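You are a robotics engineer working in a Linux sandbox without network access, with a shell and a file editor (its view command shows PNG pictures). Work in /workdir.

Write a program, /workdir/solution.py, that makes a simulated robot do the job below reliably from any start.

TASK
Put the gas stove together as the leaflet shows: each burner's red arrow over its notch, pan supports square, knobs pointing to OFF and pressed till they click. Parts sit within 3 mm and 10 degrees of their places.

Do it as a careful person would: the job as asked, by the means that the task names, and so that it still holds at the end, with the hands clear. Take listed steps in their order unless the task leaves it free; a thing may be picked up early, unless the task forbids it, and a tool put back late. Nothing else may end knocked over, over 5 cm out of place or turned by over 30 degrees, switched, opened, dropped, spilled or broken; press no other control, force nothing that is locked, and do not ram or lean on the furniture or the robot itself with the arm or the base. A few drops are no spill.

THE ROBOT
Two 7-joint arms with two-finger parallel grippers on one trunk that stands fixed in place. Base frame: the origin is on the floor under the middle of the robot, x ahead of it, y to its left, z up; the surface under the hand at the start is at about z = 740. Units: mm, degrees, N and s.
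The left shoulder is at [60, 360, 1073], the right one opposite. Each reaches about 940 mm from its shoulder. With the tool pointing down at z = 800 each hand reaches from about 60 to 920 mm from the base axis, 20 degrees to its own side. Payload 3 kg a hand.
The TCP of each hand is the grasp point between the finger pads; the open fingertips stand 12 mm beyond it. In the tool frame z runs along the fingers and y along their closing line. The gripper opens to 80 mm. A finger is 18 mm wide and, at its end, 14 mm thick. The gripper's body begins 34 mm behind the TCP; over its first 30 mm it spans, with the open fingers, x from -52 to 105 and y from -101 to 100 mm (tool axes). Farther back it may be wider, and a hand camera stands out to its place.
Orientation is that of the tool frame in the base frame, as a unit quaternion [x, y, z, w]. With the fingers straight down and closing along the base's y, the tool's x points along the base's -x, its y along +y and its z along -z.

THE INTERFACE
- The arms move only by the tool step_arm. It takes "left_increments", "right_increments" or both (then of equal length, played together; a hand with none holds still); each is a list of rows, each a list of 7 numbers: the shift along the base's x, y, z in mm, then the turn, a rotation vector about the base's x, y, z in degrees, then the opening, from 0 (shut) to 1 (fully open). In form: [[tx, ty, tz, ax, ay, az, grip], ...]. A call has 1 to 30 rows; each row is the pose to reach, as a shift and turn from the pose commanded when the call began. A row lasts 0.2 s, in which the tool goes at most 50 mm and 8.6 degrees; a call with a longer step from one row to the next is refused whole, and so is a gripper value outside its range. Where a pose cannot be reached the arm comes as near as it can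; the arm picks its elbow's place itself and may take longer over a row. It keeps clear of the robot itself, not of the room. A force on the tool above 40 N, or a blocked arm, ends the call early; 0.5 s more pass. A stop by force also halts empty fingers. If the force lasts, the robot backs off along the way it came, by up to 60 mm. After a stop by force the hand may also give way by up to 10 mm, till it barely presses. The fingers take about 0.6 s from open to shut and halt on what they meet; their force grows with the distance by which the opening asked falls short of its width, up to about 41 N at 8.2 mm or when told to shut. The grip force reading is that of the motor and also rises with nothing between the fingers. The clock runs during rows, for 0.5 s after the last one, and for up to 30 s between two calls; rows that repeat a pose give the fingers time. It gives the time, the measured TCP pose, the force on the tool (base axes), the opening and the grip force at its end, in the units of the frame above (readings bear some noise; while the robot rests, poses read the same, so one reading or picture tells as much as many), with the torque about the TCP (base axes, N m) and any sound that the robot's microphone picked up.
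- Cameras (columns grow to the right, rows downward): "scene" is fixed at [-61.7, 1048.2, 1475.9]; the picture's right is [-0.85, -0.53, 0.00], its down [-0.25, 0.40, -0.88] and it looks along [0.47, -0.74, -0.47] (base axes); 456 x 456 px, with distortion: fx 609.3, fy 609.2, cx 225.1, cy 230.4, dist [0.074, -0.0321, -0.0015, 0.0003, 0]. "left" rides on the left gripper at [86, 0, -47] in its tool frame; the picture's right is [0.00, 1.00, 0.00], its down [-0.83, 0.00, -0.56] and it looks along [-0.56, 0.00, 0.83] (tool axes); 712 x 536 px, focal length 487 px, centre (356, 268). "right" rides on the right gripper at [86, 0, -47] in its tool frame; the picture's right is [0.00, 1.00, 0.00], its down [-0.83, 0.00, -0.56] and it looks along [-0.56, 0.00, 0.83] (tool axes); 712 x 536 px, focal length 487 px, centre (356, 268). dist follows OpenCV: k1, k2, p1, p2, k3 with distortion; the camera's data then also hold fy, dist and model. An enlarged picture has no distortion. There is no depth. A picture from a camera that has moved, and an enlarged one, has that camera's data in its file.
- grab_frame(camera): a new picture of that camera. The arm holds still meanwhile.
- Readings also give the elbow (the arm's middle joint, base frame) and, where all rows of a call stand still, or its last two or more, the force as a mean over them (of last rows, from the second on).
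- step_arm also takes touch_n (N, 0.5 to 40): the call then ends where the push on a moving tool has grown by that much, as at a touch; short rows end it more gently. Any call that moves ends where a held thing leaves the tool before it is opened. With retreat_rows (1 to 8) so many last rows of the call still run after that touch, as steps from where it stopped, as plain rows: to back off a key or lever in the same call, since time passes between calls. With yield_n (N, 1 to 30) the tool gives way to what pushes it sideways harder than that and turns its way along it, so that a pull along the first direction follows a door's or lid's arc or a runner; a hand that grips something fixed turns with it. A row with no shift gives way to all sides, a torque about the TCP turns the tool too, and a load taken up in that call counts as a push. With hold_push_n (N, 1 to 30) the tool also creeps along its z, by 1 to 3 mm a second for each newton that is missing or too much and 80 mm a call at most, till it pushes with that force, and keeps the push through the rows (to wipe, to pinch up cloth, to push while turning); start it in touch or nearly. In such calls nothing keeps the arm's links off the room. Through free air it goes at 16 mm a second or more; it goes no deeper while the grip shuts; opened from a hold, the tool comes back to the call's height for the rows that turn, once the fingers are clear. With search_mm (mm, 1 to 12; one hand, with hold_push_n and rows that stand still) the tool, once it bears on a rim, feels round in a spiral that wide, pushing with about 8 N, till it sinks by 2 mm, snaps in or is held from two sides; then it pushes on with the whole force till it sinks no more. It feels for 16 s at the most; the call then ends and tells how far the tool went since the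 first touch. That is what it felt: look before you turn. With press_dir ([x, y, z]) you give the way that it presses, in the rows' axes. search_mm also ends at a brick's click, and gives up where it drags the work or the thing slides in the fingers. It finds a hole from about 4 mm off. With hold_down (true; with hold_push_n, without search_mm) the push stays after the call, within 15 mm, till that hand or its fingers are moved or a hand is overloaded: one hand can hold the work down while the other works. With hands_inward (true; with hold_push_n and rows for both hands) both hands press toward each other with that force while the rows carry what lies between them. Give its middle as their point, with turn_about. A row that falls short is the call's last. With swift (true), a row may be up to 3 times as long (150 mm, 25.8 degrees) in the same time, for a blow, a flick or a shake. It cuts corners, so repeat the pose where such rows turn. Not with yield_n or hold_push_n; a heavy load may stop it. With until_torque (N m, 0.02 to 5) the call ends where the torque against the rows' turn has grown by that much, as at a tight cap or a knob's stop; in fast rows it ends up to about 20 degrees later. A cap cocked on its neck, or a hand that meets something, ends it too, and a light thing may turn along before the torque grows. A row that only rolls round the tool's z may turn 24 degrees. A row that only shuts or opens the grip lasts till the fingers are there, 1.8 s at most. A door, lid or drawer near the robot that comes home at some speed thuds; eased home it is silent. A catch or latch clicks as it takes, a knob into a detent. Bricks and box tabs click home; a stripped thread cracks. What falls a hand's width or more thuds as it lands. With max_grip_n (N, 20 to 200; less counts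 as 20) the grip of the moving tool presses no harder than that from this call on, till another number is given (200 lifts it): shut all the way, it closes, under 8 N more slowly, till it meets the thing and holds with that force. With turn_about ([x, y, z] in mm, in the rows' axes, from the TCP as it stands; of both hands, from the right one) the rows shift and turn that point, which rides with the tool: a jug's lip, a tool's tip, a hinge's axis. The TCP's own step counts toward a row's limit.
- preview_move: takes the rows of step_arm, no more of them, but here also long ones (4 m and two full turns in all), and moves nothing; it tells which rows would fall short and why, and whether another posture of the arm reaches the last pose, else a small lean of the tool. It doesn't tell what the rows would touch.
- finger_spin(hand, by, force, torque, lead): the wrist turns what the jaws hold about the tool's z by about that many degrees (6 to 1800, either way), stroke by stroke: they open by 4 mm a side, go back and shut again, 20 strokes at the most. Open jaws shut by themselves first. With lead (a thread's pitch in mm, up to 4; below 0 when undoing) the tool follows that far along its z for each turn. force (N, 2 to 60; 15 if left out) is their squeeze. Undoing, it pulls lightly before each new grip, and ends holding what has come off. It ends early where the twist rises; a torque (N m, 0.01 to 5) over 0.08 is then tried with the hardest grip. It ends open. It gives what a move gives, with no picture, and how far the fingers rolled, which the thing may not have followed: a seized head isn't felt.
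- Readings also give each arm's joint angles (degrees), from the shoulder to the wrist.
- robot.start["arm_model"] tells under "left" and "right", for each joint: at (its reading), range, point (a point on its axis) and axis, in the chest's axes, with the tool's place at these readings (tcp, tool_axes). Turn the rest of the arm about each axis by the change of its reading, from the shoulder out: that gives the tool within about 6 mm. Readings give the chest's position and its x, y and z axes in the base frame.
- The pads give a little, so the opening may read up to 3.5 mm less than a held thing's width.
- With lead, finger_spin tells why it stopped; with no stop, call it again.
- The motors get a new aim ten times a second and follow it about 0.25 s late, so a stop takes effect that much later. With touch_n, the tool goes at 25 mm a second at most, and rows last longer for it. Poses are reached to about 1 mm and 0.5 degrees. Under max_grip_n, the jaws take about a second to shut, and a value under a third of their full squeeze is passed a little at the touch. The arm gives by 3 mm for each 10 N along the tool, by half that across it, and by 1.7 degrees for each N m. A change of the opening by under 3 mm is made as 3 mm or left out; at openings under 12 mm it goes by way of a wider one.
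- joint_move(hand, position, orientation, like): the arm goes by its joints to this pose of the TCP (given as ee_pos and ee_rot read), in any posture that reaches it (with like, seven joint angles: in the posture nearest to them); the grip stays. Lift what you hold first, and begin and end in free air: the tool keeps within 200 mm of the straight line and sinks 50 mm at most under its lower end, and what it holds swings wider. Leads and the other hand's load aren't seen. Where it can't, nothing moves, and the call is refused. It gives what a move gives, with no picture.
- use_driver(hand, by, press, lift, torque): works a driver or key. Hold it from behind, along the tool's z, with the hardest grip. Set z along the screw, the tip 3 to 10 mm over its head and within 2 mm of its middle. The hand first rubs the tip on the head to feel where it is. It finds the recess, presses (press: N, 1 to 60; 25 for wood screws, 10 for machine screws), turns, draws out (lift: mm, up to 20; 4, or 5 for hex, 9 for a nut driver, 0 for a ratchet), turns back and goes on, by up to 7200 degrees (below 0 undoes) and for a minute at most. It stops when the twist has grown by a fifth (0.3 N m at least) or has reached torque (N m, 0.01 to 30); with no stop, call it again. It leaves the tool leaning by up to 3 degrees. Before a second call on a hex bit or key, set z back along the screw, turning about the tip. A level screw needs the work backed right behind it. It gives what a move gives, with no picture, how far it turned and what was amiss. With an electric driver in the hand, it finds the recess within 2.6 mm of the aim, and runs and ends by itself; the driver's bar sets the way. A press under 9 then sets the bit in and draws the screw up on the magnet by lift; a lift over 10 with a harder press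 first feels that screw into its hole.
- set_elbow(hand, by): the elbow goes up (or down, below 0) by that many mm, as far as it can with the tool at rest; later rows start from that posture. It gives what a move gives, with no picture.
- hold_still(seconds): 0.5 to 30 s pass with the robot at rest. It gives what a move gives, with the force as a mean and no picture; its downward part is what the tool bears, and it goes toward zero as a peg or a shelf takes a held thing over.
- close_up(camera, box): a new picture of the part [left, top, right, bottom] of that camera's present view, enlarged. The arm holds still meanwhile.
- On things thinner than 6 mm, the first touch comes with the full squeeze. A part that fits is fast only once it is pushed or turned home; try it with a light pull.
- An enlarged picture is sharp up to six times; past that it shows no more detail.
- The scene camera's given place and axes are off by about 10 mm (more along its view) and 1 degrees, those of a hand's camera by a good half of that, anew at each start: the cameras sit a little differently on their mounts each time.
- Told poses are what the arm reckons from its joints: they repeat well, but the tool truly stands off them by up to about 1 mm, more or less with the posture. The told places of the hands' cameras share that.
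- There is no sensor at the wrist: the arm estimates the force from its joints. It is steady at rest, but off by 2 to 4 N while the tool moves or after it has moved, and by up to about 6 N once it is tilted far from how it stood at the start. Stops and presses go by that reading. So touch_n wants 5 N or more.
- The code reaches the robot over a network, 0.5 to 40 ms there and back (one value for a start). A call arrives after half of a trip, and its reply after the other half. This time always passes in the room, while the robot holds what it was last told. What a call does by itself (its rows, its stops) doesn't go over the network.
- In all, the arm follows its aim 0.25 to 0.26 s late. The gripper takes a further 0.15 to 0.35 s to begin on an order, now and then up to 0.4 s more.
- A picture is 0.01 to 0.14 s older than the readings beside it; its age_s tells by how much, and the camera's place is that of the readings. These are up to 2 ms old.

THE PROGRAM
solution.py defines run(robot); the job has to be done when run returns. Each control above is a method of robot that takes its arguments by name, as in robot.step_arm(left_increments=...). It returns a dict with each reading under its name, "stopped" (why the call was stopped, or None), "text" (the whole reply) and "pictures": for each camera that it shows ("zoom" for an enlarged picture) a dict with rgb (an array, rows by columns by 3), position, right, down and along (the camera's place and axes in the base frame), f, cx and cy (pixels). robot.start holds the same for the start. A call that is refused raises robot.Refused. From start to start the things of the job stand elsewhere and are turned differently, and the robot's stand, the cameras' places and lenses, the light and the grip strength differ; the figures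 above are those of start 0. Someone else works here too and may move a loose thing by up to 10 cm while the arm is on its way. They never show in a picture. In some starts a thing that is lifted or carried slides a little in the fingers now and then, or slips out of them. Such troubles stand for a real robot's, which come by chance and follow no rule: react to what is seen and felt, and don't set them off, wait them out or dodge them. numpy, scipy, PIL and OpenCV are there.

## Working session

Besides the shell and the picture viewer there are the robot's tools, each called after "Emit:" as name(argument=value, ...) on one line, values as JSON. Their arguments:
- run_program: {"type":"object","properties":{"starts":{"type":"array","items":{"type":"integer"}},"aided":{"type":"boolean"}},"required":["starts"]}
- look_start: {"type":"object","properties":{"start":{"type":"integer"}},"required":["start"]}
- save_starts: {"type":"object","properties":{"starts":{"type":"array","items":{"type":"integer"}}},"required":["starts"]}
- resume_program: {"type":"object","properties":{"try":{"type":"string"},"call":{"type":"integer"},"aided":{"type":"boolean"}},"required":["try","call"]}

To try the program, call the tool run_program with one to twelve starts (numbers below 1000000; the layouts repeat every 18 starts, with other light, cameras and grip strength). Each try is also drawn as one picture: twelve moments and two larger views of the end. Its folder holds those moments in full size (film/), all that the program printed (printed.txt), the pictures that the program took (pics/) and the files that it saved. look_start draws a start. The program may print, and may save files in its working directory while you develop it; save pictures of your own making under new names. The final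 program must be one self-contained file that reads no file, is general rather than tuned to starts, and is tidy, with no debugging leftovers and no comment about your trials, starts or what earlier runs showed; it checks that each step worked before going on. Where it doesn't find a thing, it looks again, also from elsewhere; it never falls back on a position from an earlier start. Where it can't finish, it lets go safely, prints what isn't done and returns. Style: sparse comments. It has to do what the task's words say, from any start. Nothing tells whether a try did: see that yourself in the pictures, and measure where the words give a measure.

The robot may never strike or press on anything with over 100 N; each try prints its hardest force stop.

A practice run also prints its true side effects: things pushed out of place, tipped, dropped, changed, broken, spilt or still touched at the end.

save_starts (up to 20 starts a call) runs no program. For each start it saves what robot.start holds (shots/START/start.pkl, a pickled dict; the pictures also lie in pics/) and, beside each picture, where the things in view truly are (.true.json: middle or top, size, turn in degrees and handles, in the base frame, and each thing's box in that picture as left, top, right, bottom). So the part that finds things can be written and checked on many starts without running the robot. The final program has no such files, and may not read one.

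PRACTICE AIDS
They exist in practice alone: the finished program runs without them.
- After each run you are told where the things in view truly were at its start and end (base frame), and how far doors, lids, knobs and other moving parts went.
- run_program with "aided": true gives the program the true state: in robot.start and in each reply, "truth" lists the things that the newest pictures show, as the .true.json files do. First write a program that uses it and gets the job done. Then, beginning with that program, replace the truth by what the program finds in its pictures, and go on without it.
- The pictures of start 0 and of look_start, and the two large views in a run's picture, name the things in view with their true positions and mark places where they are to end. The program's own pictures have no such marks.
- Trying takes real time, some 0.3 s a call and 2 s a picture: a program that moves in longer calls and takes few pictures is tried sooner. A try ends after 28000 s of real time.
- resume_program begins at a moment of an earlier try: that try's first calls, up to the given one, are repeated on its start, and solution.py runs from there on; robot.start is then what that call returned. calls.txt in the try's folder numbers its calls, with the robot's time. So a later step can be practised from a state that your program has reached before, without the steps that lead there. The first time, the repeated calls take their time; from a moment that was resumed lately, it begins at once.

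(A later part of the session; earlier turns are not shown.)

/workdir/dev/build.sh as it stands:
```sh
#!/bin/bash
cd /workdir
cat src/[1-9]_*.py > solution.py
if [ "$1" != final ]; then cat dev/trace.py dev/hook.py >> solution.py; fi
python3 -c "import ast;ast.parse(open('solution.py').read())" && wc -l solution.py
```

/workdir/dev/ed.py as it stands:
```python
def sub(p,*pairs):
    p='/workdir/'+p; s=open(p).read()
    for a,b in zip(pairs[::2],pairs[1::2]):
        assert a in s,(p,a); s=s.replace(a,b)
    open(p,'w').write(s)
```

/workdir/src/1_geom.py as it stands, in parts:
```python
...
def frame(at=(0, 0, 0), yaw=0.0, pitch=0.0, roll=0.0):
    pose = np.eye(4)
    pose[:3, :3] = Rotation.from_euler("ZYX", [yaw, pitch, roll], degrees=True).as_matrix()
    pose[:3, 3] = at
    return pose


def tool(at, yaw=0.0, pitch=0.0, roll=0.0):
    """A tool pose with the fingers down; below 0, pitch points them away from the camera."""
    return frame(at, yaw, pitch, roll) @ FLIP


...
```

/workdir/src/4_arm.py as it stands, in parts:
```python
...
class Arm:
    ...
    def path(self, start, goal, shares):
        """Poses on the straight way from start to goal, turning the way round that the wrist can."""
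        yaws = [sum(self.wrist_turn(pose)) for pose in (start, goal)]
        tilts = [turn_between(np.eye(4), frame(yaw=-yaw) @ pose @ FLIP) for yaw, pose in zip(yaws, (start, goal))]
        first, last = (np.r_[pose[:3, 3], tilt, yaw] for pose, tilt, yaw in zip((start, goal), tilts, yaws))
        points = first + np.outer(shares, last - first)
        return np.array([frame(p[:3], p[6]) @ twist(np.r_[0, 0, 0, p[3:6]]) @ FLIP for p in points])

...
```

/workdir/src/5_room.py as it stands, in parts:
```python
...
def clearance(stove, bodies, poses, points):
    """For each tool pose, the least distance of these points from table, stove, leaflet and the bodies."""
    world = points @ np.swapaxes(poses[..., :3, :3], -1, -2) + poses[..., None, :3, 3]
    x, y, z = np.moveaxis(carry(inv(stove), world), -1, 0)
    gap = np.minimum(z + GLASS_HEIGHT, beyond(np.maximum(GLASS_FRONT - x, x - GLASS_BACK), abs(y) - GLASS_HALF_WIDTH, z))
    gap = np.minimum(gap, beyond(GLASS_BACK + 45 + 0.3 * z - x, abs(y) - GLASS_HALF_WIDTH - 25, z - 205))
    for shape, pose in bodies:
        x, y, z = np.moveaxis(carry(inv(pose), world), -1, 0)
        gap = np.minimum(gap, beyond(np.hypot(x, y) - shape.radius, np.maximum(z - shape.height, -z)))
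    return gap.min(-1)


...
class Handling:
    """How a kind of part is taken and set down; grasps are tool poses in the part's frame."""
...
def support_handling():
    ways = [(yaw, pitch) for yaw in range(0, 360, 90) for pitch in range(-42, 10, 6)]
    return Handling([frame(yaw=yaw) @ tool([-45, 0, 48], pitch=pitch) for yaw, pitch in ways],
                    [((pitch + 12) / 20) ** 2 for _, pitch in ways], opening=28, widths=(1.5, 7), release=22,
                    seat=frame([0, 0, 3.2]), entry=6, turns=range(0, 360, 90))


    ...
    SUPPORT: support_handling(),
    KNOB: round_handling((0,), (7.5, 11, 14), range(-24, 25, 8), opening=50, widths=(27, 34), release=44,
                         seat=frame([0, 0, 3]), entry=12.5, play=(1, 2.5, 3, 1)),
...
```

```bash
cd /workdir; cat src/1_geom.py src/2_shapes.py src/3_vision.py
```

```text
"""Puts the gas stove together: drip rings, burners, pan supports, knobs."""
from collections import namedtuple
from contextlib import contextmanager, suppress
from itertools import product

import cv2
import numpy as np
from scipy.ndimage import grey_opening, maximum_filter
from scipy.optimize import least_squares
from scipy.spatial.transform import Rotation

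# ---------------------------------------------------------------- poses (4 x 4; mm, degrees)

UP = np.array([0.0, 0.0, 1.0])
FLIP = np.diag([-1.0, 1.0, -1.0, 1.0])
inv = np.linalg.inv
norm = np.linalg.norm


def frame(at=(0, 0, 0), yaw=0.0, pitch=0.0, roll=0.0):
    pose = np.eye(4)
    pose[:3, :3] = Rotation.from_euler("ZYX", [yaw, pitch, roll], degrees=True).as_matrix()
    pose[:3, 3] = at
    return pose


def tool(at, yaw=0.0, pitch=0.0, roll=0.0):
    """A tool pose with the fingers down; below 0, pitch points them away from the camera."""
    return frame(at, yaw, pitch, roll) @ FLIP


def twist(six):
    pose = np.eye(4)
    pose[:3, :3] = Rotation.from_rotvec(six[3:], degrees=True).as_matrix()
    pose[:3, 3] = six[:3]
    return pose


def shifted(pose, by):
    pose = pose.copy()
    pose[..., :3, 3] += by
    return pose


def carry(pose, points):
    return np.asarray(points, float) @ pose[:3, :3].T + pose[:3, 3]


def heading(pose):
    return np.degrees(np.arctan2(pose[1, 0], pose[0, 0]))


def lean(pose):
    return np.degrees(np.arccos(np.clip(pose[2, 2], -1, 1)))


def turn_between(start, end):
    return Rotation.from_matrix(end[:3, :3] @ start[:3, :3].T).as_rotvec(degrees=True)


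def apart(a, b):
    return norm(a[:2, 3] - b[:2, 3])


def wrap(angle, period=360.0):
    return (angle + period / 2) % period - period / 2


def unit(v):
    v = np.asarray(v, float)
    return v / np.maximum(norm(v, axis=-1, keepdims=True), 1e-9)


def radial(degrees):
    a = np.radians(degrees)
    return np.stack([np.cos(a), np.sin(a), np.zeros_like(a)], -1)


# ---------------------------------------------------------------- shapes of the things

# The stove's frame lies on the glass midway between the spindles, x to the back.
GLASS_HEIGHT = 68.0
GLASS_FRONT, GLASS_BACK, GLASS_HALF_WIDTH = -37.0, 243.0, 250.0
SOCKET_X, SOCKET_Y, SOCKET_HEIGHT = 128.0, 128.0, 20.0
SPINDLE_Y, SPINDLE_HEIGHT = 33.0, 15.5
DOTS = np.array([[0, 59, 0], [0, -7, 0], [-26, 33, 0], [-26, -33, 0], [25, 33, 0], [25, -33, 0]], float)
DOT_IS_ORANGE = np.array([True, True, True, True, False, False])
ROUND, KEYED, FINE = 0, 1, 2


def over_glass(x, y):
    return (x > GLASS_FRONT) & (x < GLASS_BACK) & (abs(y) < GLASS_HALF_WIDTH)


class Section:
    """A polygon in (radius, height) that tells which points lie inside it."""

    def __init__(self, corners):
        self.mask = np.zeros((240, 360), np.uint8)
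        cv2.fillPoly(self.mask, [np.round(np.array(corners) * 4).astype(np.int32) + 2], 1)
        self.mask = cv2.erode(self.mask, np.ones((3, 3), np.uint8)) > 0

    def holds(self, r, z):
        return self.mask[np.clip(z * 4 + 2.5, 0, 239).astype(int), np.clip(r * 4 + 2.5, 0, 359).astype(int)]


class Shape:
    """The edges of a thing as short samples, in a frame at the middle of its foot."""

    def __init__(self, name, profile, period):
        self.name, self.period = name, period
        self.profile = np.array(profile, float)
        self.radius, self.height = self.profile.max(0)
        self.section, self.prong = Section(profile), None
        self.rows, self.circles = [], []
        self.probes, self.tone = np.zeros((0, 3)), None

    def add(self, points, along, faces, brighter, span, group, outline=False):
        columns = [points, along, faces[0], faces[1], brighter, [span, group, outline]]
        self.rows.append(np.hstack([np.broadcast_to(c, points.shape) for c in columns]))
        self.table = np.vstack(self.rows)

    def revolve(self, corners, outline=False):
        """Adds the circles that these corners of the anticlockwise profile sweep."""
        for i in corners:
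            before, corner, after = self.profile[[i - 1, i, (i + 1) % len(self.profile)]]
            count = int(np.clip(corner[0] * 1.6, 40, 100))
            out = radial((np.arange(count) + 0.5) * 360 / count)
            faces = [unit(out * side[1] - UP * side[0]) for side in (corner - before, after - corner)]
            self.add(out * corner[0] + UP * corner[1], np.cross(UP, out), faces, (faces[0] + faces[1]) * outline,
                     2 * np.pi * corner[0] / count, ROUND, outline)

    def line(self, start, end, faces, brighter, spacing, outline=False):
        length = norm(end - start)
        count = max(1, int(length / spacing))
        points = start + np.outer((np.arange(count) + 0.5) / count, end - start)
        self.add(points, unit(end - start), faces, brighter, length / count, KEYED, outline)

    def paint(self, corners, bright):
        """Adds an anticlockwise polygon that is painted on the top."""
        corners = np.array([[x, y, self.height] for x, y in corners])
        for start, end in zip(corners, np.roll(corners, -1, 0)):
            self.line(start, end, (UP, UP), np.cross(end - start, UP) * (-1 if bright else 1), 1.2)

    def solid(self, points):
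        x, y, z = np.abs(points[..., 0]), np.abs(points[..., 1]), points[..., 2]
        inside = self.section.holds(np.hypot(x, y), z)
        if self.prong:
            inside |= (np.minimum(x, y) < 1.7) & self.prong.holds(np.maximum(x, y), z)
        return inside

    def hull(self):
        out = radial(np.arange(0, 360, 20.0))
        return np.vstack([out * self.radius + UP * z for z in (0, self.height)] + [out * self.radius / 2])


def redness(rgb):
    return (rgb[..., 0] - rgb[..., 1]) / (rgb[..., 0] + rgb[..., 1] + 10)


def brightness(rgb):
    return np.log(rgb.mean(-1) + 10)


def make_ring():
    shape = Shape("drip ring", [(30.5, 0), (73.5, 0), (80.2, 10.5), (80.2, 11.8), (77, 12), (71.1, 3.4), (30.5, 3)], 0)
    shape.revolve([3, 4, 5, 6])
    shape.circles = [(80.2, 12), (77, 12), (71.2, 3.5), (30.6, 3.5)]
    return shape


def make_burner(name, outer, top, bore, spigot):
    shape = Shape(name, [(bore, 0), (spigot - 2, 0), (spigot, 2), (spigot, 13.4), (outer, 13.4), (outer, 22),
                         (top, 28), (bore + 2, 28), (bore, 26)], 360)
    shape.revolve([4, 5, 6, 7])
    shape.circles = [(outer, 22), (top, 28), (bore + 2, 28)]
    shape.paint([(top - 0.9, 0), (top - 11.3, 4.7), (top - 11.3, -4.7)], bright=False)
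    holes = np.vstack([radial(np.arange(15, 350, 10.0)) * (top - 2.4),
                       radial((np.arange(1, 27) + 0.5) * 360 / 28) * (top - 6.9)]) + UP * 27.8
    for out in radial(np.arange(0, 360, 90.0)):
        shape.add(holes + out * 0.9, np.cross(UP, out), (UP, UP), out, 0.3, FINE)
    shape.holes = holes
    shape.probes = np.array([[top - back, y, 28] for back, y in ((4, 0), (6, 0), (8, 0), (10, -2), (10, 2))], float)
    shape.tone = redness
    return shape


def make_support():
    shape = Shape("pan support", [(64.8, 0), (68.8, 0), (68.8, 8.8), (64.8, 8.8)], 90)
    shape.revolve([0, 1, 2, 3], outline=True)
    shape.circles = [(68.8, 8.8), (64.8, 8.8), (68.8, 0), (64.8, 0)]
    prong = np.array([(60.2, 8.8), (68.8, 8.8), (68.8, 36.7), (76, 42.5), (76, 50.7), (30, 50.7), (30, 45.7),
                      (56.5, 40.6), (60.2, 37)])
    for out in radial(np.arange(0, 360, 90.0)):
        corners = prong[:, :1] * out + prong[:, 1:] * UP
        for start, end in zip(corners[1:], np.roll(corners, -1, 0)[1:]):
            rim = unit(np.cross(np.cross(UP, out), end - start))
            for flank in (np.cross(UP, out), np.cross(out, UP)):
                shape.line(start + 2 * flank, end + 2 * flank, (rim, flank), rim + flank, 4, outline=True)
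    shape.prong, shape.radius, shape.height = Section(prong), 76.0, 51.0
    shape.probes = np.vstack([radial(np.arange(0, 360, 90.0)) * r + UP * 48 for r in range(33, 76, 6)])
    shape.tone = lambda rgb: -brightness(rgb)
    return shape


def make_knob():
    shape = Shape("knob", [(0, 0), (19.3, 0), (19.3, 5), (16, 5.2), (15.4, 23), (14.6, 24.1), (0, 24.1)], 360)
    shape.revolve([1, 2, 3, 4])
    shape.circles = [(15.5, 23), (19.4, 4.8)]
    shape.paint([(1.8, -1.6), (15.8, -1.6), (15.8, 1.6), (1.8, 1.6)], bright=True)
    shape.probes = np.array([[x, 0, 24] for x in (5, 7, 9, 11, 13)], float)
    shape.tone = brightness
    return shape


def make_socket(bore):
    shape = Shape("socket", [(bore, 0), (29.6, 0), (29.6, 18.2), (28.1, 20), (bore + 0.9, 20), (bore, 19)], 0)
    shape.revolve([2, 3, 4, 5])
    return shape


RING, SUPPORT, KNOB = make_ring(), make_support(), make_knob()
LARGE = make_burner("large burner", 40.8, 33.0, 13.0, 23.5)
SMALL = make_burner("small burner", 33.9, 26.0, 10.8, 19.4)
SPINDLE = Shape("spindle", [(0, 0), (3, 0), (3, SPINDLE_HEIGHT), (0, SPINDLE_HEIGHT)], 0)
SOCKETS = {1: make_socket(24.5), -1: make_socket(20.4)}


# ---------------------------------------------------------------- seeing

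class View:
    """A picture of a hand's camera, with that camera's calibrated pose."""

    def __init__(self, picture, mount, tool_pose, opening, stove=None):
        u, _, v = np.linalg.svd(np.stack([picture["right"], picture["down"], picture["along"]], 1))
        self.told = np.eye(4)
        self.told[:3, :3], self.told[:3, 3] = u @ v, picture["position"]
        self.pose = self.told @ twist(mount)
        self.f, self.middle = picture["f"], np.array([picture["cx"], picture["cy"]]) - 0.5
        self.tool, self.opening, self.stove = tool_pose, opening, stove
        self.rgb = picture["rgb"].astype(np.float32)
        self.soft = cv2.GaussianBlur(np.sqrt(self.rgb + 4), (0, 0), 0.8)
        self.grain = max(0.03, float(np.median(norm(self.soft[::3, 2::3] - self.soft[::3, :-2:3], axis=-1))) / 2)

    def project(self, points):
        local = (np.asarray(points, float) - self.pose[:3, 3]) @ self.pose[:3, :3]
        return local[..., :2] / np.maximum(local[..., 2:], 1) * self.f + self.middle

    def on_level(self, pixels, z):
        flat = (np.asarray(pixels, float) - self.middle) / self.f
        rays = np.concatenate([flat, np.ones_like(flat[..., :1])], -1) @ self.pose[:3, :3].T
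        return self.pose[:3, 3] + rays * (z - self.pose[2, 3]) / np.minimum(rays[..., 2:], -1e-3)

    def inside(self, pixels):
        return ((pixels > 2) & (pixels < np.array(self.rgb.shape[1::-1]) - 3)).all(-1)

    @staticmethod
    def sample(image, pixels):
        grid = pixels.reshape(len(pixels), -1, 2).astype(np.float32)
        values = cv2.remap(image, grid, None, cv2.INTER_LINEAR, borderMode=cv2.BORDER_REPLICATE)
        return values.reshape(pixels.shape[:-1] + image.shape[2:])

    def sees(self, points, bodies=()):
        """Which points are in the picture and hidden neither by the fingers, the stove nor these bodies."""
        eye = self.pose[:3, 3]
        seen = self.inside(self.project(points))
        local, lens = carry(inv(self.tool), points), carry(inv(self.tool), eye)
        for x in (10.0, 3.0, -4.0, -10.0):
            share = (lens[0] - x) / np.maximum(lens[0] - local[:, 0], 1e-3)
            _, y, z = (lens + (local - lens) * share[:, None]).T
            depth = np.abs(y) - self.opening / 2
            seen &= ~((share < 1) & (z < 14) & (depth > -1.5) & (depth < 16.5 + np.clip(-z - 8, 0, 12)))
        if self.stove is not None:
            local, lens = carry(inv(self.stove), points), carry(inv(self.stove), eye)
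            x, y, _ = (local - (lens - local) * local[:, 2:] / (lens[2] - local[:, 2:])).T
            seen &= (local[:, 2] > -3) | ~over_glass(x, y)
        steps = np.concatenate([np.arange(1.2, 30, 1.2), np.arange(30, 120, 2.5)])
        for shape, pose in bodies:
            local, lens = carry(inv(pose), points), carry(inv(pose), eye)
            seen &= ~shape.solid(local[:, None] + unit(lens - local)[:, None] * steps[:, None]).any(1)
        return seen

    def edges(self, shape, pose, groups, reach, pivot):
        """Candidate edges across each visible sample: their offsets (mm), weights, and rates per pose change."""
        table = shape.table[np.isin(shape.table[:, 16], groups)]
        to_eye = carry(inv(pose), self.pose[:3, 3]) - table[:, :3]
        first, second = ((table[:, k:k + 3] * to_eye).sum(1) > 0 for k in (6, 9))
        table = table[np.where(table[:, 17] > 0, first ^ second, first | second)]
        table = table[self.sees(carry(pose, table[:, :3]), [(shape, pose)])]
        if not len(table):
            return np.zeros((0, 5)), np.zeros((0, 5)), np.zeros((0, 6)), np.zeros(0)
        points = carry(pose, table[:, :3])
        pixels = self.project(points)
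        rates = np.stack([self.project(points + axis * 0.1) - pixels for axis in pose[:3, :3].T], -1) * 10
        along = np.einsum("nij,nj->ni", rates, table[:, 3:6])
        across = unit(along[:, ::-1] * [1, -1])
        scale = self.f / ((points - self.pose[:3, 3]) @ self.pose[:3, 2])
        push = np.einsum("ni,nij->nj", across, rates) / scale[:, None]
        jacobian = np.hstack([push, np.radians(np.cross(table[:, :3] - pivot, push))])

        half = int(np.clip(reach * np.median(scale), 3, 70)) + 5
        offsets = np.arange(-half, half + 1)
        lines = pixels[:, None] + across[:, None] * offsets[:, None]
        profile = sum(self.sample(self.soft, lines + (along * table[:, 15:16] * k)[:, None]) for k in (-0.33, 0, 0.33))
        slope = np.gradient(profile / 3, axis=1)
        polarity = np.sign((push * table[:, 12:15]).sum(1))[:, None]
        size = norm(slope, axis=-1) * (slope[..., 1] * polarity >= 0)
        sharp = size - grey_opening(size, size=(1, 11))
        left, mid, right = size[:, :-2], size[:, 1:-1], size[:, 2:]
        strength = np.where((mid > left) & (mid >= right) & self.inside(lines[:, 1:-1]), sharp[:, 1:-1], 0)
        place = offsets[1:-1] + np.clip((right - left) / np.maximum(2 * (2 * mid - left - right), 1e-6), -0.5, 0.5)
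        best = np.argsort(-strength, 1)[:, :5]
        strength, place = np.take_along_axis(strength, best, 1), np.take_along_axis(place, best, 1)
        weight = strength ** 2 / (strength ** 2 + (2.5 * self.grain) ** 2)
        weight *= 0.7 + 0.3 * strength / np.maximum(strength[:, :1], 1e-6)
        return place / scale[:, None], weight, jacobian, 1 / scale


def align(shape, views, pose, spread, groups, pivot):
    """One round of fitting within this spread (three shifts, three turns about the pivot, in the thing's axes)."""
    spread = np.asarray(spread, float)
    reach = norm(spread[:3]) + np.radians(spread[3:].max()) * (shape.radius + norm(pivot[:2])) + 0.5
    found = [view.edges(shape, pose, groups, reach, pivot) for view in views]
    place, weight, jacobian, pixel = (np.concatenate(column) for column in zip(*found))
    if len(place) < 20:
        return pose, 0.0
    jacobian = jacobian * spread
    finest = np.maximum(0.8 * pixel, 0.22)[:, None]

    def match(guesses, blur):
        misses = place - (guesses @ jacobian.T)[..., None]
        return misses, weight * np.exp(-0.5 * (misses / np.maximum(blur, finest)) ** 2)

    blur = min(reach / 7, 2.0)
    guesses = np.random.default_rng(0).normal(0, 0.5, (int(np.clip(reach ** 2 * 8, 1, 1200)), 6))
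    guesses[0] = 0
    ranks = np.concatenate([match(part, blur)[1].max(2).mean(1) for part in np.array_split(guesses, 8)])
    guesses = guesses[np.argsort(-ranks)[:24]]
    for blur in np.geomspace(max(blur, 0.4), 0.2, 10):
        misses, agree = match(guesses, blur)
        pull = agree / (agree.sum(2, keepdims=True) + 0.15) / np.maximum(blur, finest) ** 2
        normal = (jacobian.T * pull.sum(2)[:, None]) @ jacobian + 12 * np.eye(6)
        guesses = guesses + np.linalg.solve(normal, ((pull * misses).sum(2) @ jacobian - 12 * guesses)[..., None])[..., 0]
    scores = match(guesses, 0.35)[1].max(2).mean(1)
    best = np.argmax(scores - 0.01 * (guesses ** 2).sum(1))
    return pose @ frame(pivot) @ twist(guesses[best] * spread) @ frame(-pivot), float(scores[best])


def best_turn(shape, views, pose):
    """The pose turned about its axis to where its mark shows; and that mark's contrast."""
    turns = np.arange(-shape.period / 2, shape.period / 2)
    contrast = np.zeros(len(turns))

    def tones(view, probes, tone):
        spun = Rotation.from_euler("z", turns[:, None], degrees=True).as_matrix() @ probes.T
        points = carry(pose, spun.transpose(0, 2, 1))
        seen = view.sees(points.reshape(-1, 3)).reshape(len(turns), -1)
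        values = tone(view.sample(view.rgb, view.project(points)))
        if not seen.any():
            return np.zeros(len(turns))
        return ((values - np.median(values[seen])) * seen).sum(1) / np.maximum(seen.sum(1), len(probes) / 3)

    for view in views:
        contrast += tones(view, shape.probes, shape.tone) / len(views)
    contrast = np.convolve(np.pad(contrast, 3, "wrap"), np.ones(7) / 7, "valid")
    merit = contrast.copy()
    if shape in (LARGE, SMALL):
        merit += 0.3 * np.mean([tones(view, shape.holes, SUPPORT.tone) for view in views], 0)
    best = np.argmax(merit)
    return pose @ frame(yaw=turns[best]), float(contrast[best])


def fit(shape, views, pose, shift, rise, tilt, turn, pivot=(0, 0, 0)):
    """The thing's pose within these bounds of this one, and how much of its outline the pictures bear out (0 to 1)."""
    pivot = np.array(pivot, float)
    spread = np.array([shift, shift, rise, tilt, tilt, turn], float)
    starts = [pose]
    if turn > 15:
        spread[5] = 0
        rough, _ = align(shape, views, pose, spread, [ROUND], pivot)
        rough, _ = align(shape, views, rough, np.minimum(spread, 3.5), [ROUND], pivot)
        if shape.period:
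            rough, spread[5] = best_turn(shape, views, rough)[0], 5
        starts = [rough, pose @ frame(yaw=heading(inv(pose) @ rough))]
    starts += [align(shape, views, start, spread, [ROUND, KEYED], pivot)[0] for start in starts]
    spread = np.minimum(spread, [2.5, 2.5, 2.5, 3, 3, 5])
    found = [align(shape, views, start, spread, [ROUND, KEYED], pivot) for start in starts]
    pose, score = max(found, key=lambda result: result[1])
    for _ in range(2):
        pose, score = align(shape, views, pose, np.minimum(spread, 1.3), [ROUND, KEYED, FINE], pivot)
    return pose, score


def agreement(shape, views, pose, groups=(ROUND, KEYED)):
    return align(shape, views, pose, np.full(6, 0.2), groups, np.zeros(3))[1]


def mark_strength(shape, views, pose):
    """How clearly the prongs, the arrow or the stripe show."""
    if shape is SUPPORT:
        return agreement(shape, views, pose, [KEYED])
    return best_turn(shape, views, pose)[1] if shape.period else 1.0


def candidates(shape, view, level, count):
    """Places on this level where the picture shows the thing's circles, the likeliest first."""
    cell = 1.0 if shape.radius < 50 else 1.5
    height, width = view.rgb.shape[:2]
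    corners = view.on_level([[0, 0], [width, 0], [0, height], [width, height]], level)[:, :2]
    low = np.maximum(corners.min(0), view.pose[:2, 3] - 620)
    high = np.minimum(corners.max(0), view.pose[:2, 3] + 620)
    ground = np.stack(np.meshgrid(*(np.arange(a, b, cell) for a, b in zip(low, high)), indexing="ij"), -1)
    votes, cover, fields = 0, 0, {}
    for radius, z in shape.circles:
        if z not in fields:
            pixels = view.project(np.dstack([ground, np.full(ground.shape[:2], level + z)]))
            plan = cv2.GaussianBlur(view.sample(view.soft, pixels), (0, 0), 0.7)
            gx, gy = cv2.Sobel(plan, -1, 0, 1) / 8, cv2.Sobel(plan, -1, 1, 0) / 8
            seen = view.inside(pixels).astype(np.float32)
            damp = seen / ((gx ** 2 + gy ** 2).sum(2) + (3 * view.grain) ** 2)
            fields[z] = (gx ** 2 - gy ** 2).sum(2) * damp, 2 * (gx * gy).sum(2) * damp, seen
        dx, dy = (np.mgrid[-int(radius / cell) - 4:int(radius / cell) + 5, -int(radius / cell) - 4:int(radius / cell) + 5])
        band = np.exp(-0.5 * (np.hypot(dx, dy) - radius / cell) ** 2)
        band, angle = band / band.sum(), 2 * np.arctan2(dy, dx)
        votes = votes + sum(cv2.filter2D(field, -1, band * wave(angle), borderType=cv2.BORDER_CONSTANT)
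                            for field, wave in zip(fields[z], (np.cos, np.sin)))
    votes = votes / len(shape.circles)
    peaks = np.argwhere((votes == maximum_filter(votes, int(shape.radius / cell))) & (votes > 0.15))
    peaks = sorted(peaks, key=lambda peak: -votes[tuple(peak)])[:count]
    return [frame([*ground[tuple(peak)], level]) for peak in peaks]


def dot_blobs(view):
    """The middles of small, round, bright patches, and whether each is orange."""
    red, green, blue = np.moveaxis(view.rgb, 2, 0)
    pixels, orange = [], []
    for is_orange, channel in ((True, red - (green + blue) / 2), (False, view.rgb.min(2))):
        peak = cv2.morphologyEx(cv2.GaussianBlur(channel, (0, 0), 0.7), cv2.MORPH_TOPHAT, np.ones((35, 35), np.uint8))
        mask = (peak > 22) & (peak > 0.5 * cv2.dilate(peak, np.ones((9, 9), np.uint8)))
        _, labels, boxes, _ = cv2.connectedComponentsWithStats(mask.astype(np.uint8))
        for label, (x, y, w, h, area) in enumerate(boxes):
            if 12 < area < 900 and area > 0.62 * w * h and max(w, h) < 2.4 * min(w, h):
                rows, columns = np.nonzero(labels[y:y + h, x:x + w] == label)
                weights = peak[rows + y, columns + x] - 0.4 * peak[rows + y, columns + x].max()
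                middle = np.average([columns + x, rows + y], axis=1, weights=np.maximum(weights, 0))
                if view.inside(middle - [w, h]) and view.inside(middle + [w, h]):
                    pixels.append(middle)
                    orange.append(is_orange)
    return np.array(pixels).reshape(-1, 2), np.array(orange, bool)


def match_dots(view, level):
    """The stove's rough pose from the pattern of its dial dots, and each matched (dot, pixel)."""
    pixels, orange = dot_blobs(view)
    seen = view.on_level(pixels, level)[:, :2] @ [1, 1j]
    model = DOTS[:, :2] @ [1, 1j]
    best = None
    for i, j in ((0, 1), (2, 3), (0, 3), (1, 2)):
        for a in seen[orange]:
            for b in seen[orange]:
                spin = (b - a) / (model[j] - model[i])
                if abs(abs(spin) - 1) > 0.12:
                    continue
                misses = np.abs(a + (model - model[i])[:, None] * spin - seen) + 99 * (DOT_IS_ORANGE[:, None] != orange)
                hits = np.flatnonzero(misses.min(1) < 2.5)
                merit = len(hits) - misses.min(1)[hits].mean() / 3
                if len(hits) >= 5 and (best is None or merit > best[0]):
                    origin = a - model[i] * spin
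                    best = (merit, frame([origin.real, origin.imag, level], np.angle(spin, deg=True)),
                            [(k, pixels[misses[k].argmin()]) for k in hits])
    return best[1:] if best else None


def calibrate(sightings, stove, mount):
    """The camera's mounting error and the stove's pose that best explain all sightings of the dots."""
    def misses(x):
        dots = carry(frame(x[6:9], x[9]), DOTS)
        errors = [(x[:6] - mount) * np.array([0.02] * 3 + [0.2] * 3)]
        for view, pairs in sightings:
            view.pose = view.told @ twist(x[:6])
            errors += [(view.project(dots[k]) - pixel) * norm(dots[k] - view.pose[:3, 3]) / view.f for k, pixel in pairs]
        return np.concatenate(errors)

    result = least_squares(misses, np.r_[mount, stove[:3, 3], heading(stove)], loss="soft_l1", f_scale=0.3)
    return result.x[:6], frame(result.x[6:9], result.x[9]), float(np.sqrt(np.mean(result.fun[6:] ** 2)))
```

```bash
cd /workdir; cat dev/ed.py; cat dev/t8.py; cat > /tmp/e1.py <<'EOF'
import sys; sys.path.insert(0,'dev')
from ed import sub
sub('src/5_room.py', "GLASS_BACK + 45 + 0.3 * z - x", "GLASS_BACK + 56 + 0.5 * z - x")
sub('src/5_room.py', '''    ways = [(yaw, pitch) for yaw in range(0, 360, 90) for pitch in range(-42, 10, 6)]
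    return Handling([frame(yaw=yaw) @ tool([-45, 0, 48], pitch=pitch) for yaw, pitch in ways],
                    [((pitch + 12) / 20) ** 2 for _, pitch in ways], opening=28, widths=(1.5, 7), release=22,
                    seat=frame([0, 0, 3.2]), entry=6, turns=range(0, 360, 90))
''', '''    """Pinched by the top of a prong, best near the middle."""
    ways = list(product(range(0, 360, 90), (45, 62), range(-42, 10, 6)))
    return Handling([frame(yaw=yaw) @ tool([-out, 0, 48], pitch=pitch) for yaw, out, pitch in ways],
                    [((pitch + 12) / 20) ** 2 + 0.3 * (out - 45) for _, out, pitch in ways], opening=28,
                    widths=(1.5, 7), release=22, seat=frame([0, 0, 3.2]), entry=6, turns=range(0, 360, 90))
''')
sub('src/5_room.py', "opening=50, widths=(27, 34), release=44", "opening=44, widths=(27, 34), release=42")
sub('src/3_vision.py', "votes, cover, fields = 0, 0, {}", "votes, fields = 0, {}")
EOF
python3 /tmp/e1.py; dev/build.sh; cd dev; OMP_NUM_THREADS=1 timeout 560 python3 t8.py 0 200 | tail -20
```

```text
def sub(p,*pairs):
    p='/workdir/'+p; s=open(p).read()
    for a,b in zip(pairs[::2],pairs[1::2]):
        assert a in s,(p,a); s=s.replace(a,b)
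    open(p,'w').write(s)
from t4 import *
import multiprocessing as mp
J=[mk(s) for s in range(18)]
def rel(j):
    out={}
    for sh in KEY:
        out[sh]=sorted([carry(inv(j.stove),t.pose[:3,3])[:2] for t in j.things if t.shape is sh],key=lambda p:p[1])
    return out
REL=[rel(j) for j in J]
def ok(sh,p,items):
    x,y=p
    if x<-193+sh.radius*.8 or abs(y)>620 or x>330: return False
    if beyond(np.array(max(GLASS_FRONT-x,x-GLASS_BACK)),np.array(abs(y)-250))<sh.radius+8: return False
    return all(norm(p-q)>sh.radius+s.radius+10 for s,q in items)
def gen(seed):
    rng=np.random.default_rng(seed); job=mk(int(rng.integers(18))); items=[]
    for sh in KEY:
        for k in range(len(REL[0][sh])):
            for _ in range(200):
                p=REL[rng.integers(18)][sh][k]+rng.uniform(-15,15,2)
                if ok(sh,p,items): break
            items.append((sh,p))
    i=rng.integers(8); sh,p0=items[i]
    for _ in range(200):
        p=p0+radial(rng.uniform(0,360))[:2]*rng.uniform(50,100)
        if ok(sh,p,items[:i]+items[i+1:]): items[i]=(sh,p); break
    job.things=[Thing(sh,job.stove@frame([*p,-68],rng.uniform(-180,180))) for sh,p in items]
    return job,items
def one(seed):
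    job,items=gen(seed); out=play(job)
    return seed,job.stove[:2,3],out,[(s.name.split()[-1][0],p.round().tolist()) for s,p in items]
if __name__=='__main__':
    R=mp.Pool(2).map(one,range(int(sys.argv[1]),int(sys.argv[2])))
    print('stopovers',sum(any('STOP' in o for o in r[2]) for r in R))
    for r in R:
        if 'FAIL' in r[2][-1]: print(r[0],r[1],len(r[2]),r[2][-2:],r[3])
1387 solution.py
stopovers 0
74 [ 645. -100.] 6 ['sR 10.6 -36/-12>-0/-12 z48', 'FAIL pan support'] [('r', [-48.0, -469.0]), ('r', [8.0, 388.0]), ('s', [178.0, -390.0]), ('s', [323.0, 369.0]), ('b', [-131.0, 314.0]), ('b', [-118.0, -140.0]), ('k', [-105.0, -18.0]), ('k', [-141.0, -68.0])]
79 [ 545. -100.] 7 ['sR 6.4 -1/-12>-0/-12 z48', 'FAIL knob'] [('r', [-62.0, -461.0]), ('r', [-59.0, 397.0]), ('s', [307.0, -390.0]), ('s', [231.0, 374.0]), ('b', [-119.0, 143.0]), ('b', [-126.0, -232.0]), ('k', [-89.0, -8.0]), ('k', [-93.0, 44.0])]
```

```bash
cd /workdir/dev; cat t9.py; cat t4.py; OMP_NUM_THREADS=1 python3 t9.py 74 79
```

```text
from t8 import *
for seed in map(int,sys.argv[1:]):
    job,items=gen(seed); out=play(job); sh=SUPPORT if 'support' in out[-1] else KNOB
    for th in job.loose(sh):
        print(seed,desc(th.pose),desc(inv(job.stove)@th.pose))
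        how=HANDLING[sh]; picks=th.pose@how.grasps
        for a in job.arms.values():
            s=a.strain(picks); g=job.gap(picks,hand_points(how.opening),th.pose)
            o=np.argsort(np.where(np.isfinite(s),s,99)+np.maximum(8-g,0))[:5]
            print('  ',a.side,[(ypr(picks[i]),round(float(s[i]),1),round(float(g[i]))) for i in o])
from lib import *
# the planner on the true layouts
class R: pass
KEY={RING:('ring',0),SUPPORT:('support',0),LARGE:('large',-90),SMALL:('small',-90),KNOB:('knob',90)}
def mk(s):
    r=R(); r.start=pickle.load(open('../shots/%d/start.pkl'%s,'rb')); job=Job(r); T={}
    for f in glob.glob('../shots/%d/pics/*.true.json'%s):
        for t in json.load(open(f))['things']: T[(t['name'],tuple(t['centre']))]=t
    st=[t for t in T.values() if t['name']=='gas stove'][0]; job.stove=frame([st['centre'][0]-107,st['centre'][1],808])
    job.make_way=lambda a:None
    for a in job.arms.values():
        a.stove=job.stove; a.sockets={k:job.stove@frame([128,k*128,0]) for k in(1,-1)}; a.reaches=lambda g:True
    for sh,(k,off) in KEY.items():
        for t in T.values():
            if k in t['name']: job.things.append(Thing(sh,frame([*t['centre'][:2],740],t['yaw']+off)))
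    return job
def ypr(v): return '%.0f/%.0f'%tuple(Rotation.from_matrix((v@FLIP)[:3,:3]).as_euler('ZYX',degrees=True)[:2])
def play(job):
    out=[]
    for sh,side in STEPS:
        for k in range(4):
            p=d=job.direct(job.loose(sh),side)
            if not p: p=job.stopover(min(job.loose(sh),key=lambda t:-side*t.pose[1,3]),side)
            if not p: out.append('FAIL '+sh.name); return out
            out.append('%s%s%s %.1f %s>%s'%('' if d else 'STOPOVER ',sh.name.split()[-1][0],p.arm.side[0].upper(),p.cost,ypr(p.pick),ypr(p.goal@p.hold))+' z%.0f'%p.grasp[2,3]+(' skid%.0f'%np.degrees(np.arctan2(*(p.pick-p.thing.pose)[1::-1,3])) if sh is LARGE else '')); p.thing.pose=p.goal
            if d: p.thing.seated=True; break
        else: out.append('FAIL loop '+sh.name); return out
    return out
if __name__=='__main__':
  for s in range(18):
    job=mk(s); t0=time.time(); out=play(job)
    print(s,'%.0fs'%(time.time()-t0),' | '.join(out[2:4]+out[6:]))
74 [968.3 269.4 740.0] yaw 33.4 lean 0.0 [323.3 369.4 -68.0] yaw 33.4 lean 0.0
   left [('33/-42', 2.9, -13), ('33/-36', 3.7, -16), ('-147/-12', inf, 34), ('-147/-6', inf, 30), ('-57/-42', inf, 11)]
   right [('-147/-24', inf, 38), ('-147/-18', inf, 37), ('-147/-12', inf, 34), ('-147/-6', inf, 30), ('-57/-42', inf, 11)]
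79 [456.3 -107.9 740.0] yaw 143.6 lean 0.0 [-88.7 -7.9 -68.0] yaw 143.6 lean 0.0
   left [('-156/24', 0.0, -1), ('24/-24', 0.0, -1), ('-156/16', 0.0, -2), ('24/-16', 0.0, -2), ('-166/16', 0.0, -2)]
   right [('4/8', 0.0, -4), ('-16/8', 0.0, -4), ('-6/8', 0.0, -4), ('-176/0', 0.3, -4), ('4/0', 0.3, -4)]
79 [452.3 -56.5 740.0] yaw 143.1 lean 0.0 [-92.7 43.5 -68.0] yaw 143.1 lean 0.0
   left [('-147/24', 0.0, 0), ('33/-24', 0.2, 0), ('-147/16', 0.0, -2), ('33/-16', 0.2, -2), ('-157/24', 0.0, -2)]
   right [('153/24', 3.0, 2), ('-27/-24', 3.0, 2), ('153/16', 2.3, 0), ('-27/-16', 2.3, 0), ('143/24', 0.2, -3)]
```

```bash
cd /workdir; cat dev/trace.py dev/hook.py dev/s.sh; ls; ls dev
```

```text
TRACE = ['calibrate', 'advance', 'direct', 'stopover', 'approach', 'lower', 'inspect', 'press', 'let_go', 'turn_off']
QUIET = []
NOPRE = ['direct', 'approach', 'inspect']


# ======== development hook ========
import pickle as _pk, time as _tm, traceback as _tb
np.set_printoptions(precision=1, suppress=True, linewidth=200)
_LOG = {'views': [], 'fits': []}
_S = {'depth': 0, 't': 0.0, 'n': 0, 'truth': None, 'pic': None, 'quiet': 0}
def _d(v):
    if isinstance(v, np.ndarray) and v.shape == (4, 4):
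        if v[2, 2] < -0.3:
            y, p, r = Rotation.from_matrix((v @ FLIP)[:3, :3]).as_euler('ZYX', degrees=True)
            return '<%.1f %.1f %.1f y%.0f p%.0f r%.0f>' % (*v[:3, 3], y, p, r)
        return '[%.1f %.1f %.1f y%.1f l%.1f]' % (*v[:3, 3], heading(v), lean(v))
    if isinstance(v, Shape): return v.name
    if isinstance(v, Thing): return v.shape.name + _d(v.pose)
    if isinstance(v, Arm): return v.side
    if isinstance(v, View): return 'V%s' % getattr(v, 'id', '')
    if isinstance(v, Plan): return 'plan(%.1f %s %s pick%s end%s)' % (v.cost, v.arm.side, _d(v.thing), _d(v.pick), _d(v.goal @ v.hold))
    if isinstance(v, dict): return '{}'
    if isinstance(v, (tuple, list)) and len(v) > 7: return '..'
    if isinstance(v, (tuple, list)): return '(' + ' '.join(_d(x) for x in v) + ')'
    if isinstance(v, (float, np.floating)): return '%.2f' % v
    if isinstance(v, np.ndarray) and v.size > 8: return '..'
    return str(v)
_OUT = open('trace.txt', 'w', buffering=1)
def _p(*a): print('%4.0f %3d' % (_S['t'], _S['n']), ' ' * _S['depth'], *a, file=_OUT)
def _trace(cls, name, pre=True, post=True):
    f = getattr(cls, name)
    def g(self, *a, **k):
        if pre and name not in NOPRE: _p(name, *[_d(x) for x in a])
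        _S['depth'] += 1
        try: r = f(self, *a, **k)
        finally: _S['depth'] -= 1
        if post and r is not None: _p(name, '->', _d(r))
        return r
    setattr(cls, name, g)
for _n in TRACE: _trace(Job, _n, post=_n not in QUIET)
_look = Arm.look
def _look2(self):
    v = _look(self); v.id = _S['n']; v.truth = _S['truth']
    _LOG['views'].append(dict(id=v.id, side=self.side, mount=self.mount, tool=v.tool, opening=v.opening, stove=v.stove, pic=_S['pic'], truth=v.truth))
    return v
Arm.look = _look2
_KEY = {'drip ring': ('ring', 0), 'pan support': ('support', 0), 'large burner': ('large', -90), 'small burner': ('small', -90), 'knob': ('knob', 90)}
_fit = fit
def fit(shape, views, pose, *a, **k):
    r = _fit(shape, views, pose, *a, **k)
    _LOG['fits'].append(dict(shape=shape.name, views=[v.id for v in views], start=pose, a=a, k=k, pose=r[0], score=r[1]))
    e = ''
    if views[-1].truth and shape.name in _KEY:
        key, off = _KEY[shape.name]; c = carry(r[0], UP * shape.height / 2)
        T = [t for t in views[-1].truth if key in t['name']]
        if T:
            t = min(T, key=lambda t: norm(c - t['centre']))
            e = 'err %s y%.0f tl%d' % (c - t['centre'], wrap(heading(r[0]) - t['yaw'] - off, shape.period) if shape.period else 0, t['tilt'])
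    if not _S['quiet'] or r[1] > 0.36: _p('fit', shape.name, _d(views), _d(r[0]), '%.2f' % r[1], 'c%.2f' % mark_strength(shape, views, r[0]) if shape.period else '', e)
    return r
def _hush(name):
    f = getattr(Job, name)
    def g(self, *a, **k):
        _S['quiet'] = 1
        try: return f(self, *a, **k)
        finally: _S['quiet'] = 0
    setattr(Job, name, g)
for _n in ('note', 'review'): _hush(_n)
_agr = agreement
def agreement(shape, views, pose, *a):
    r = _agr(shape, views, pose, *a)
    if not a: _p('agree %.2f' % r)
    return r
_cal = calibrate
def calibrate(*a):
    r = _cal(*a); _p('cal', np.round(r[0], 2).tolist(), _d(r[1]), '%.2f' % r[2], len(a[0])); return r
_feel = Arm.feel
def _feel2(self, goal, *a, **k):
    r = _feel(self, goal, *a, **k); _p('feel short %.1f' % r, 'lat', (self.pose - goal)[:2, 3], 'F', self.reading[self.side + '_contact_force'], 'touch' if self.reading['stopped'] else '', 'q', np.round(self.reading[self.side + '_joint angles']).astype(int).tolist()); return r
Arm.feel = _feel2
class _Spy:
    def __init__(self, robot): self._r = robot; self.start = robot.start; self.Refused = robot.Refused
    def __getattr__(self, name):
        f = getattr(self._r, name)
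        def g(**k):
            _S['n'] += 1
            try: r = f(**k)
            except self._r.Refused as e:
                _p('REFUSED', name, str(e)[:200]); raise
            if 't' in r: _S['t'] = r['t']
            if name == 'grab_frame':
                _S['truth'] = r.get('truth'); _S['pic'] = {a: b for a, b in r['pictures'][k['camera']].items() if a != 'rgb'}
            if name == 'preview_move' and 'every row' not in r['text']: _p('preview', r['text'][:260].replace('\n', ' '))
            if r.get('stopped') and 'as was asked' not in r['stopped']: _p('STOP', r['stopped'][:120], r['left_ee_pos'] if 'left_increments' in k else r['right_ee_pos'], r['left_opening'], r['right_opening'], len(k.get('left_increments') or k.get('right_increments') or ()))
            if 'heard' in r['text']: _p([l for l in r['text'].splitlines() if 'heard' in l], r.get('left_contact_force'), r.get('right_contact_force'))
            if name == 'joint_move': _p('WRIST unwind', k['hand'])
            if name == 'step_arm':
                side = 'left' if 'left_increments' in k else 'right'; rows = k[side + '_increments']
                if len(rows) == 1 and not any(rows[0][:6]) and rows[0][6] == 0: _p('shut', r[side + '_opening'], r[side + '_grip_force'])
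                q = r[side + '_joint angles']
                if abs(q[4]) > 80 or q[5] < 4: _p('WRIST', side, q)
            return r
        return g
_run = run
def run(robot):
    t0 = _tm.time()
    try: _run(_Spy(robot))
    except Exception: _p(_tb.format_exc())
    _p('END real %.0fs' % (_tm.time() - t0))
    _pk.dump(_LOG, open('log.pkl', 'wb'))
#!/bin/bash
# short view of a run's logs
for d in $(ls -dv /workdir/runs/$(printf %03d $1)_start${2:-*}); do echo "== $(basename $d) $(tail -1 $d/trace.txt)"; grep -E "STOP|WRIST|REFUSED|> False|Error|stopover|turn_off|hunt|overturn" $d/trace.txt | sed 's/; the commanded pose is now the measured one//; s/the held thing left the tool/SLIP/; s/stopped in //' | cut -c1-150 | head -${N:-14}; grep -v "slipped from" $d/printed.txt | cut -c1-150 | head -8; done
dev
old
pics
runs
shots
solution.py
src
start0
a.png
ba.py
base.py
build.sh
cal0.npy
chk.py
d.png
e1.py
e2.py
e3.py
e4.py
e5.py
e6.py
e7.py
e8.py
e8s.py
e9.py
ed.py
g.py
hook.py
lib.py
m.py
mkx.sh
mont.py
n.txt
p_bl.png
p_bs.png
p_kn.png
p_rg.png
p_sl.png
p_ss.png
prof.py
s.sh
scenes0.png
scenes1.png
t1.py
t2.py
t3.py
t4.py
t5.py
t6.py
t7.py
t8.py
t9.py
trace.py
v.py
```

```bash
cd /workdir; awk 'length>120 {print FILENAME": "FNR": "$0}' src/*.py; python3 -m pyflakes solution.py 2>&1 | head
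```

```text
src/3_vision.py: 115:         guesses = guesses + np.linalg.solve(normal, ((pull * misses).sum(2) @ jacobian - 12 * guesses)[..., None])[..., 0]
src/3_vision.py: 194:         dx, dy = (np.mgrid[-int(radius / cell) - 4:int(radius / cell) + 5, -int(radius / cell) - 4:int(radius / cell) + 5])
src/3_vision.py: 253:             errors += [(view.project(dots[k]) - pixel) * norm(dots[k] - view.pose[:3, 3]) / view.f for k, pixel in pairs]
src/4_arm.py: 157:                 self.reading = self.robot.joint_move(hand=self.side, position=self.rest[:3, 3].tolist(), like=self.posture,
src/4_arm.py: 158:                                                      orientation=Rotation.from_matrix(self.rest[:3, :3]).as_quat().tolist())
src/5_room.py: 28:     gap = np.minimum(z + GLASS_HEIGHT, beyond(np.maximum(GLASS_FRONT - x, x - GLASS_BACK), abs(y) - GLASS_HALF_WIDTH, z))
src/6_workplace.py: 92:         costs = self.effort(arm, poses, 110) + [(t / 30) ** 2 + ((p - pitch) / 15) ** 2 + 10 * (d - 1) for t, p, d in ways]
src/7_job.py: 4: NUDGES = [(0, 0, 0), (0, 0, 0), (0, 0, 4), (0, 0, -4), (3, 0, 0), (-3, 0, 0), (0, 3, 0), (0, -3, 0), (0, 0, 8), (0, 0, -8)]
src/7_job.py: 79:                 plan = self.easiest([plan for arm in self.arms.values() for plan in self.plans(arm, thing, goals, costs)])
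src/7_job.py: 220:         errors = apart(thing.pose, seat) / 2.2, abs(thing.pose[2, 3] - seat[2, 3]) / 2.5, lean(thing.pose) / 3.5, turn / 6
src/7_job.py: 256:         costs = self.effort(arm, poses, 0, knob.pose) + abs(sum(arm.wrist_turn(poses)) - sum(arm.wrist_turn(arm.pose))) / 90
python3.13: No module named pyflakes
```

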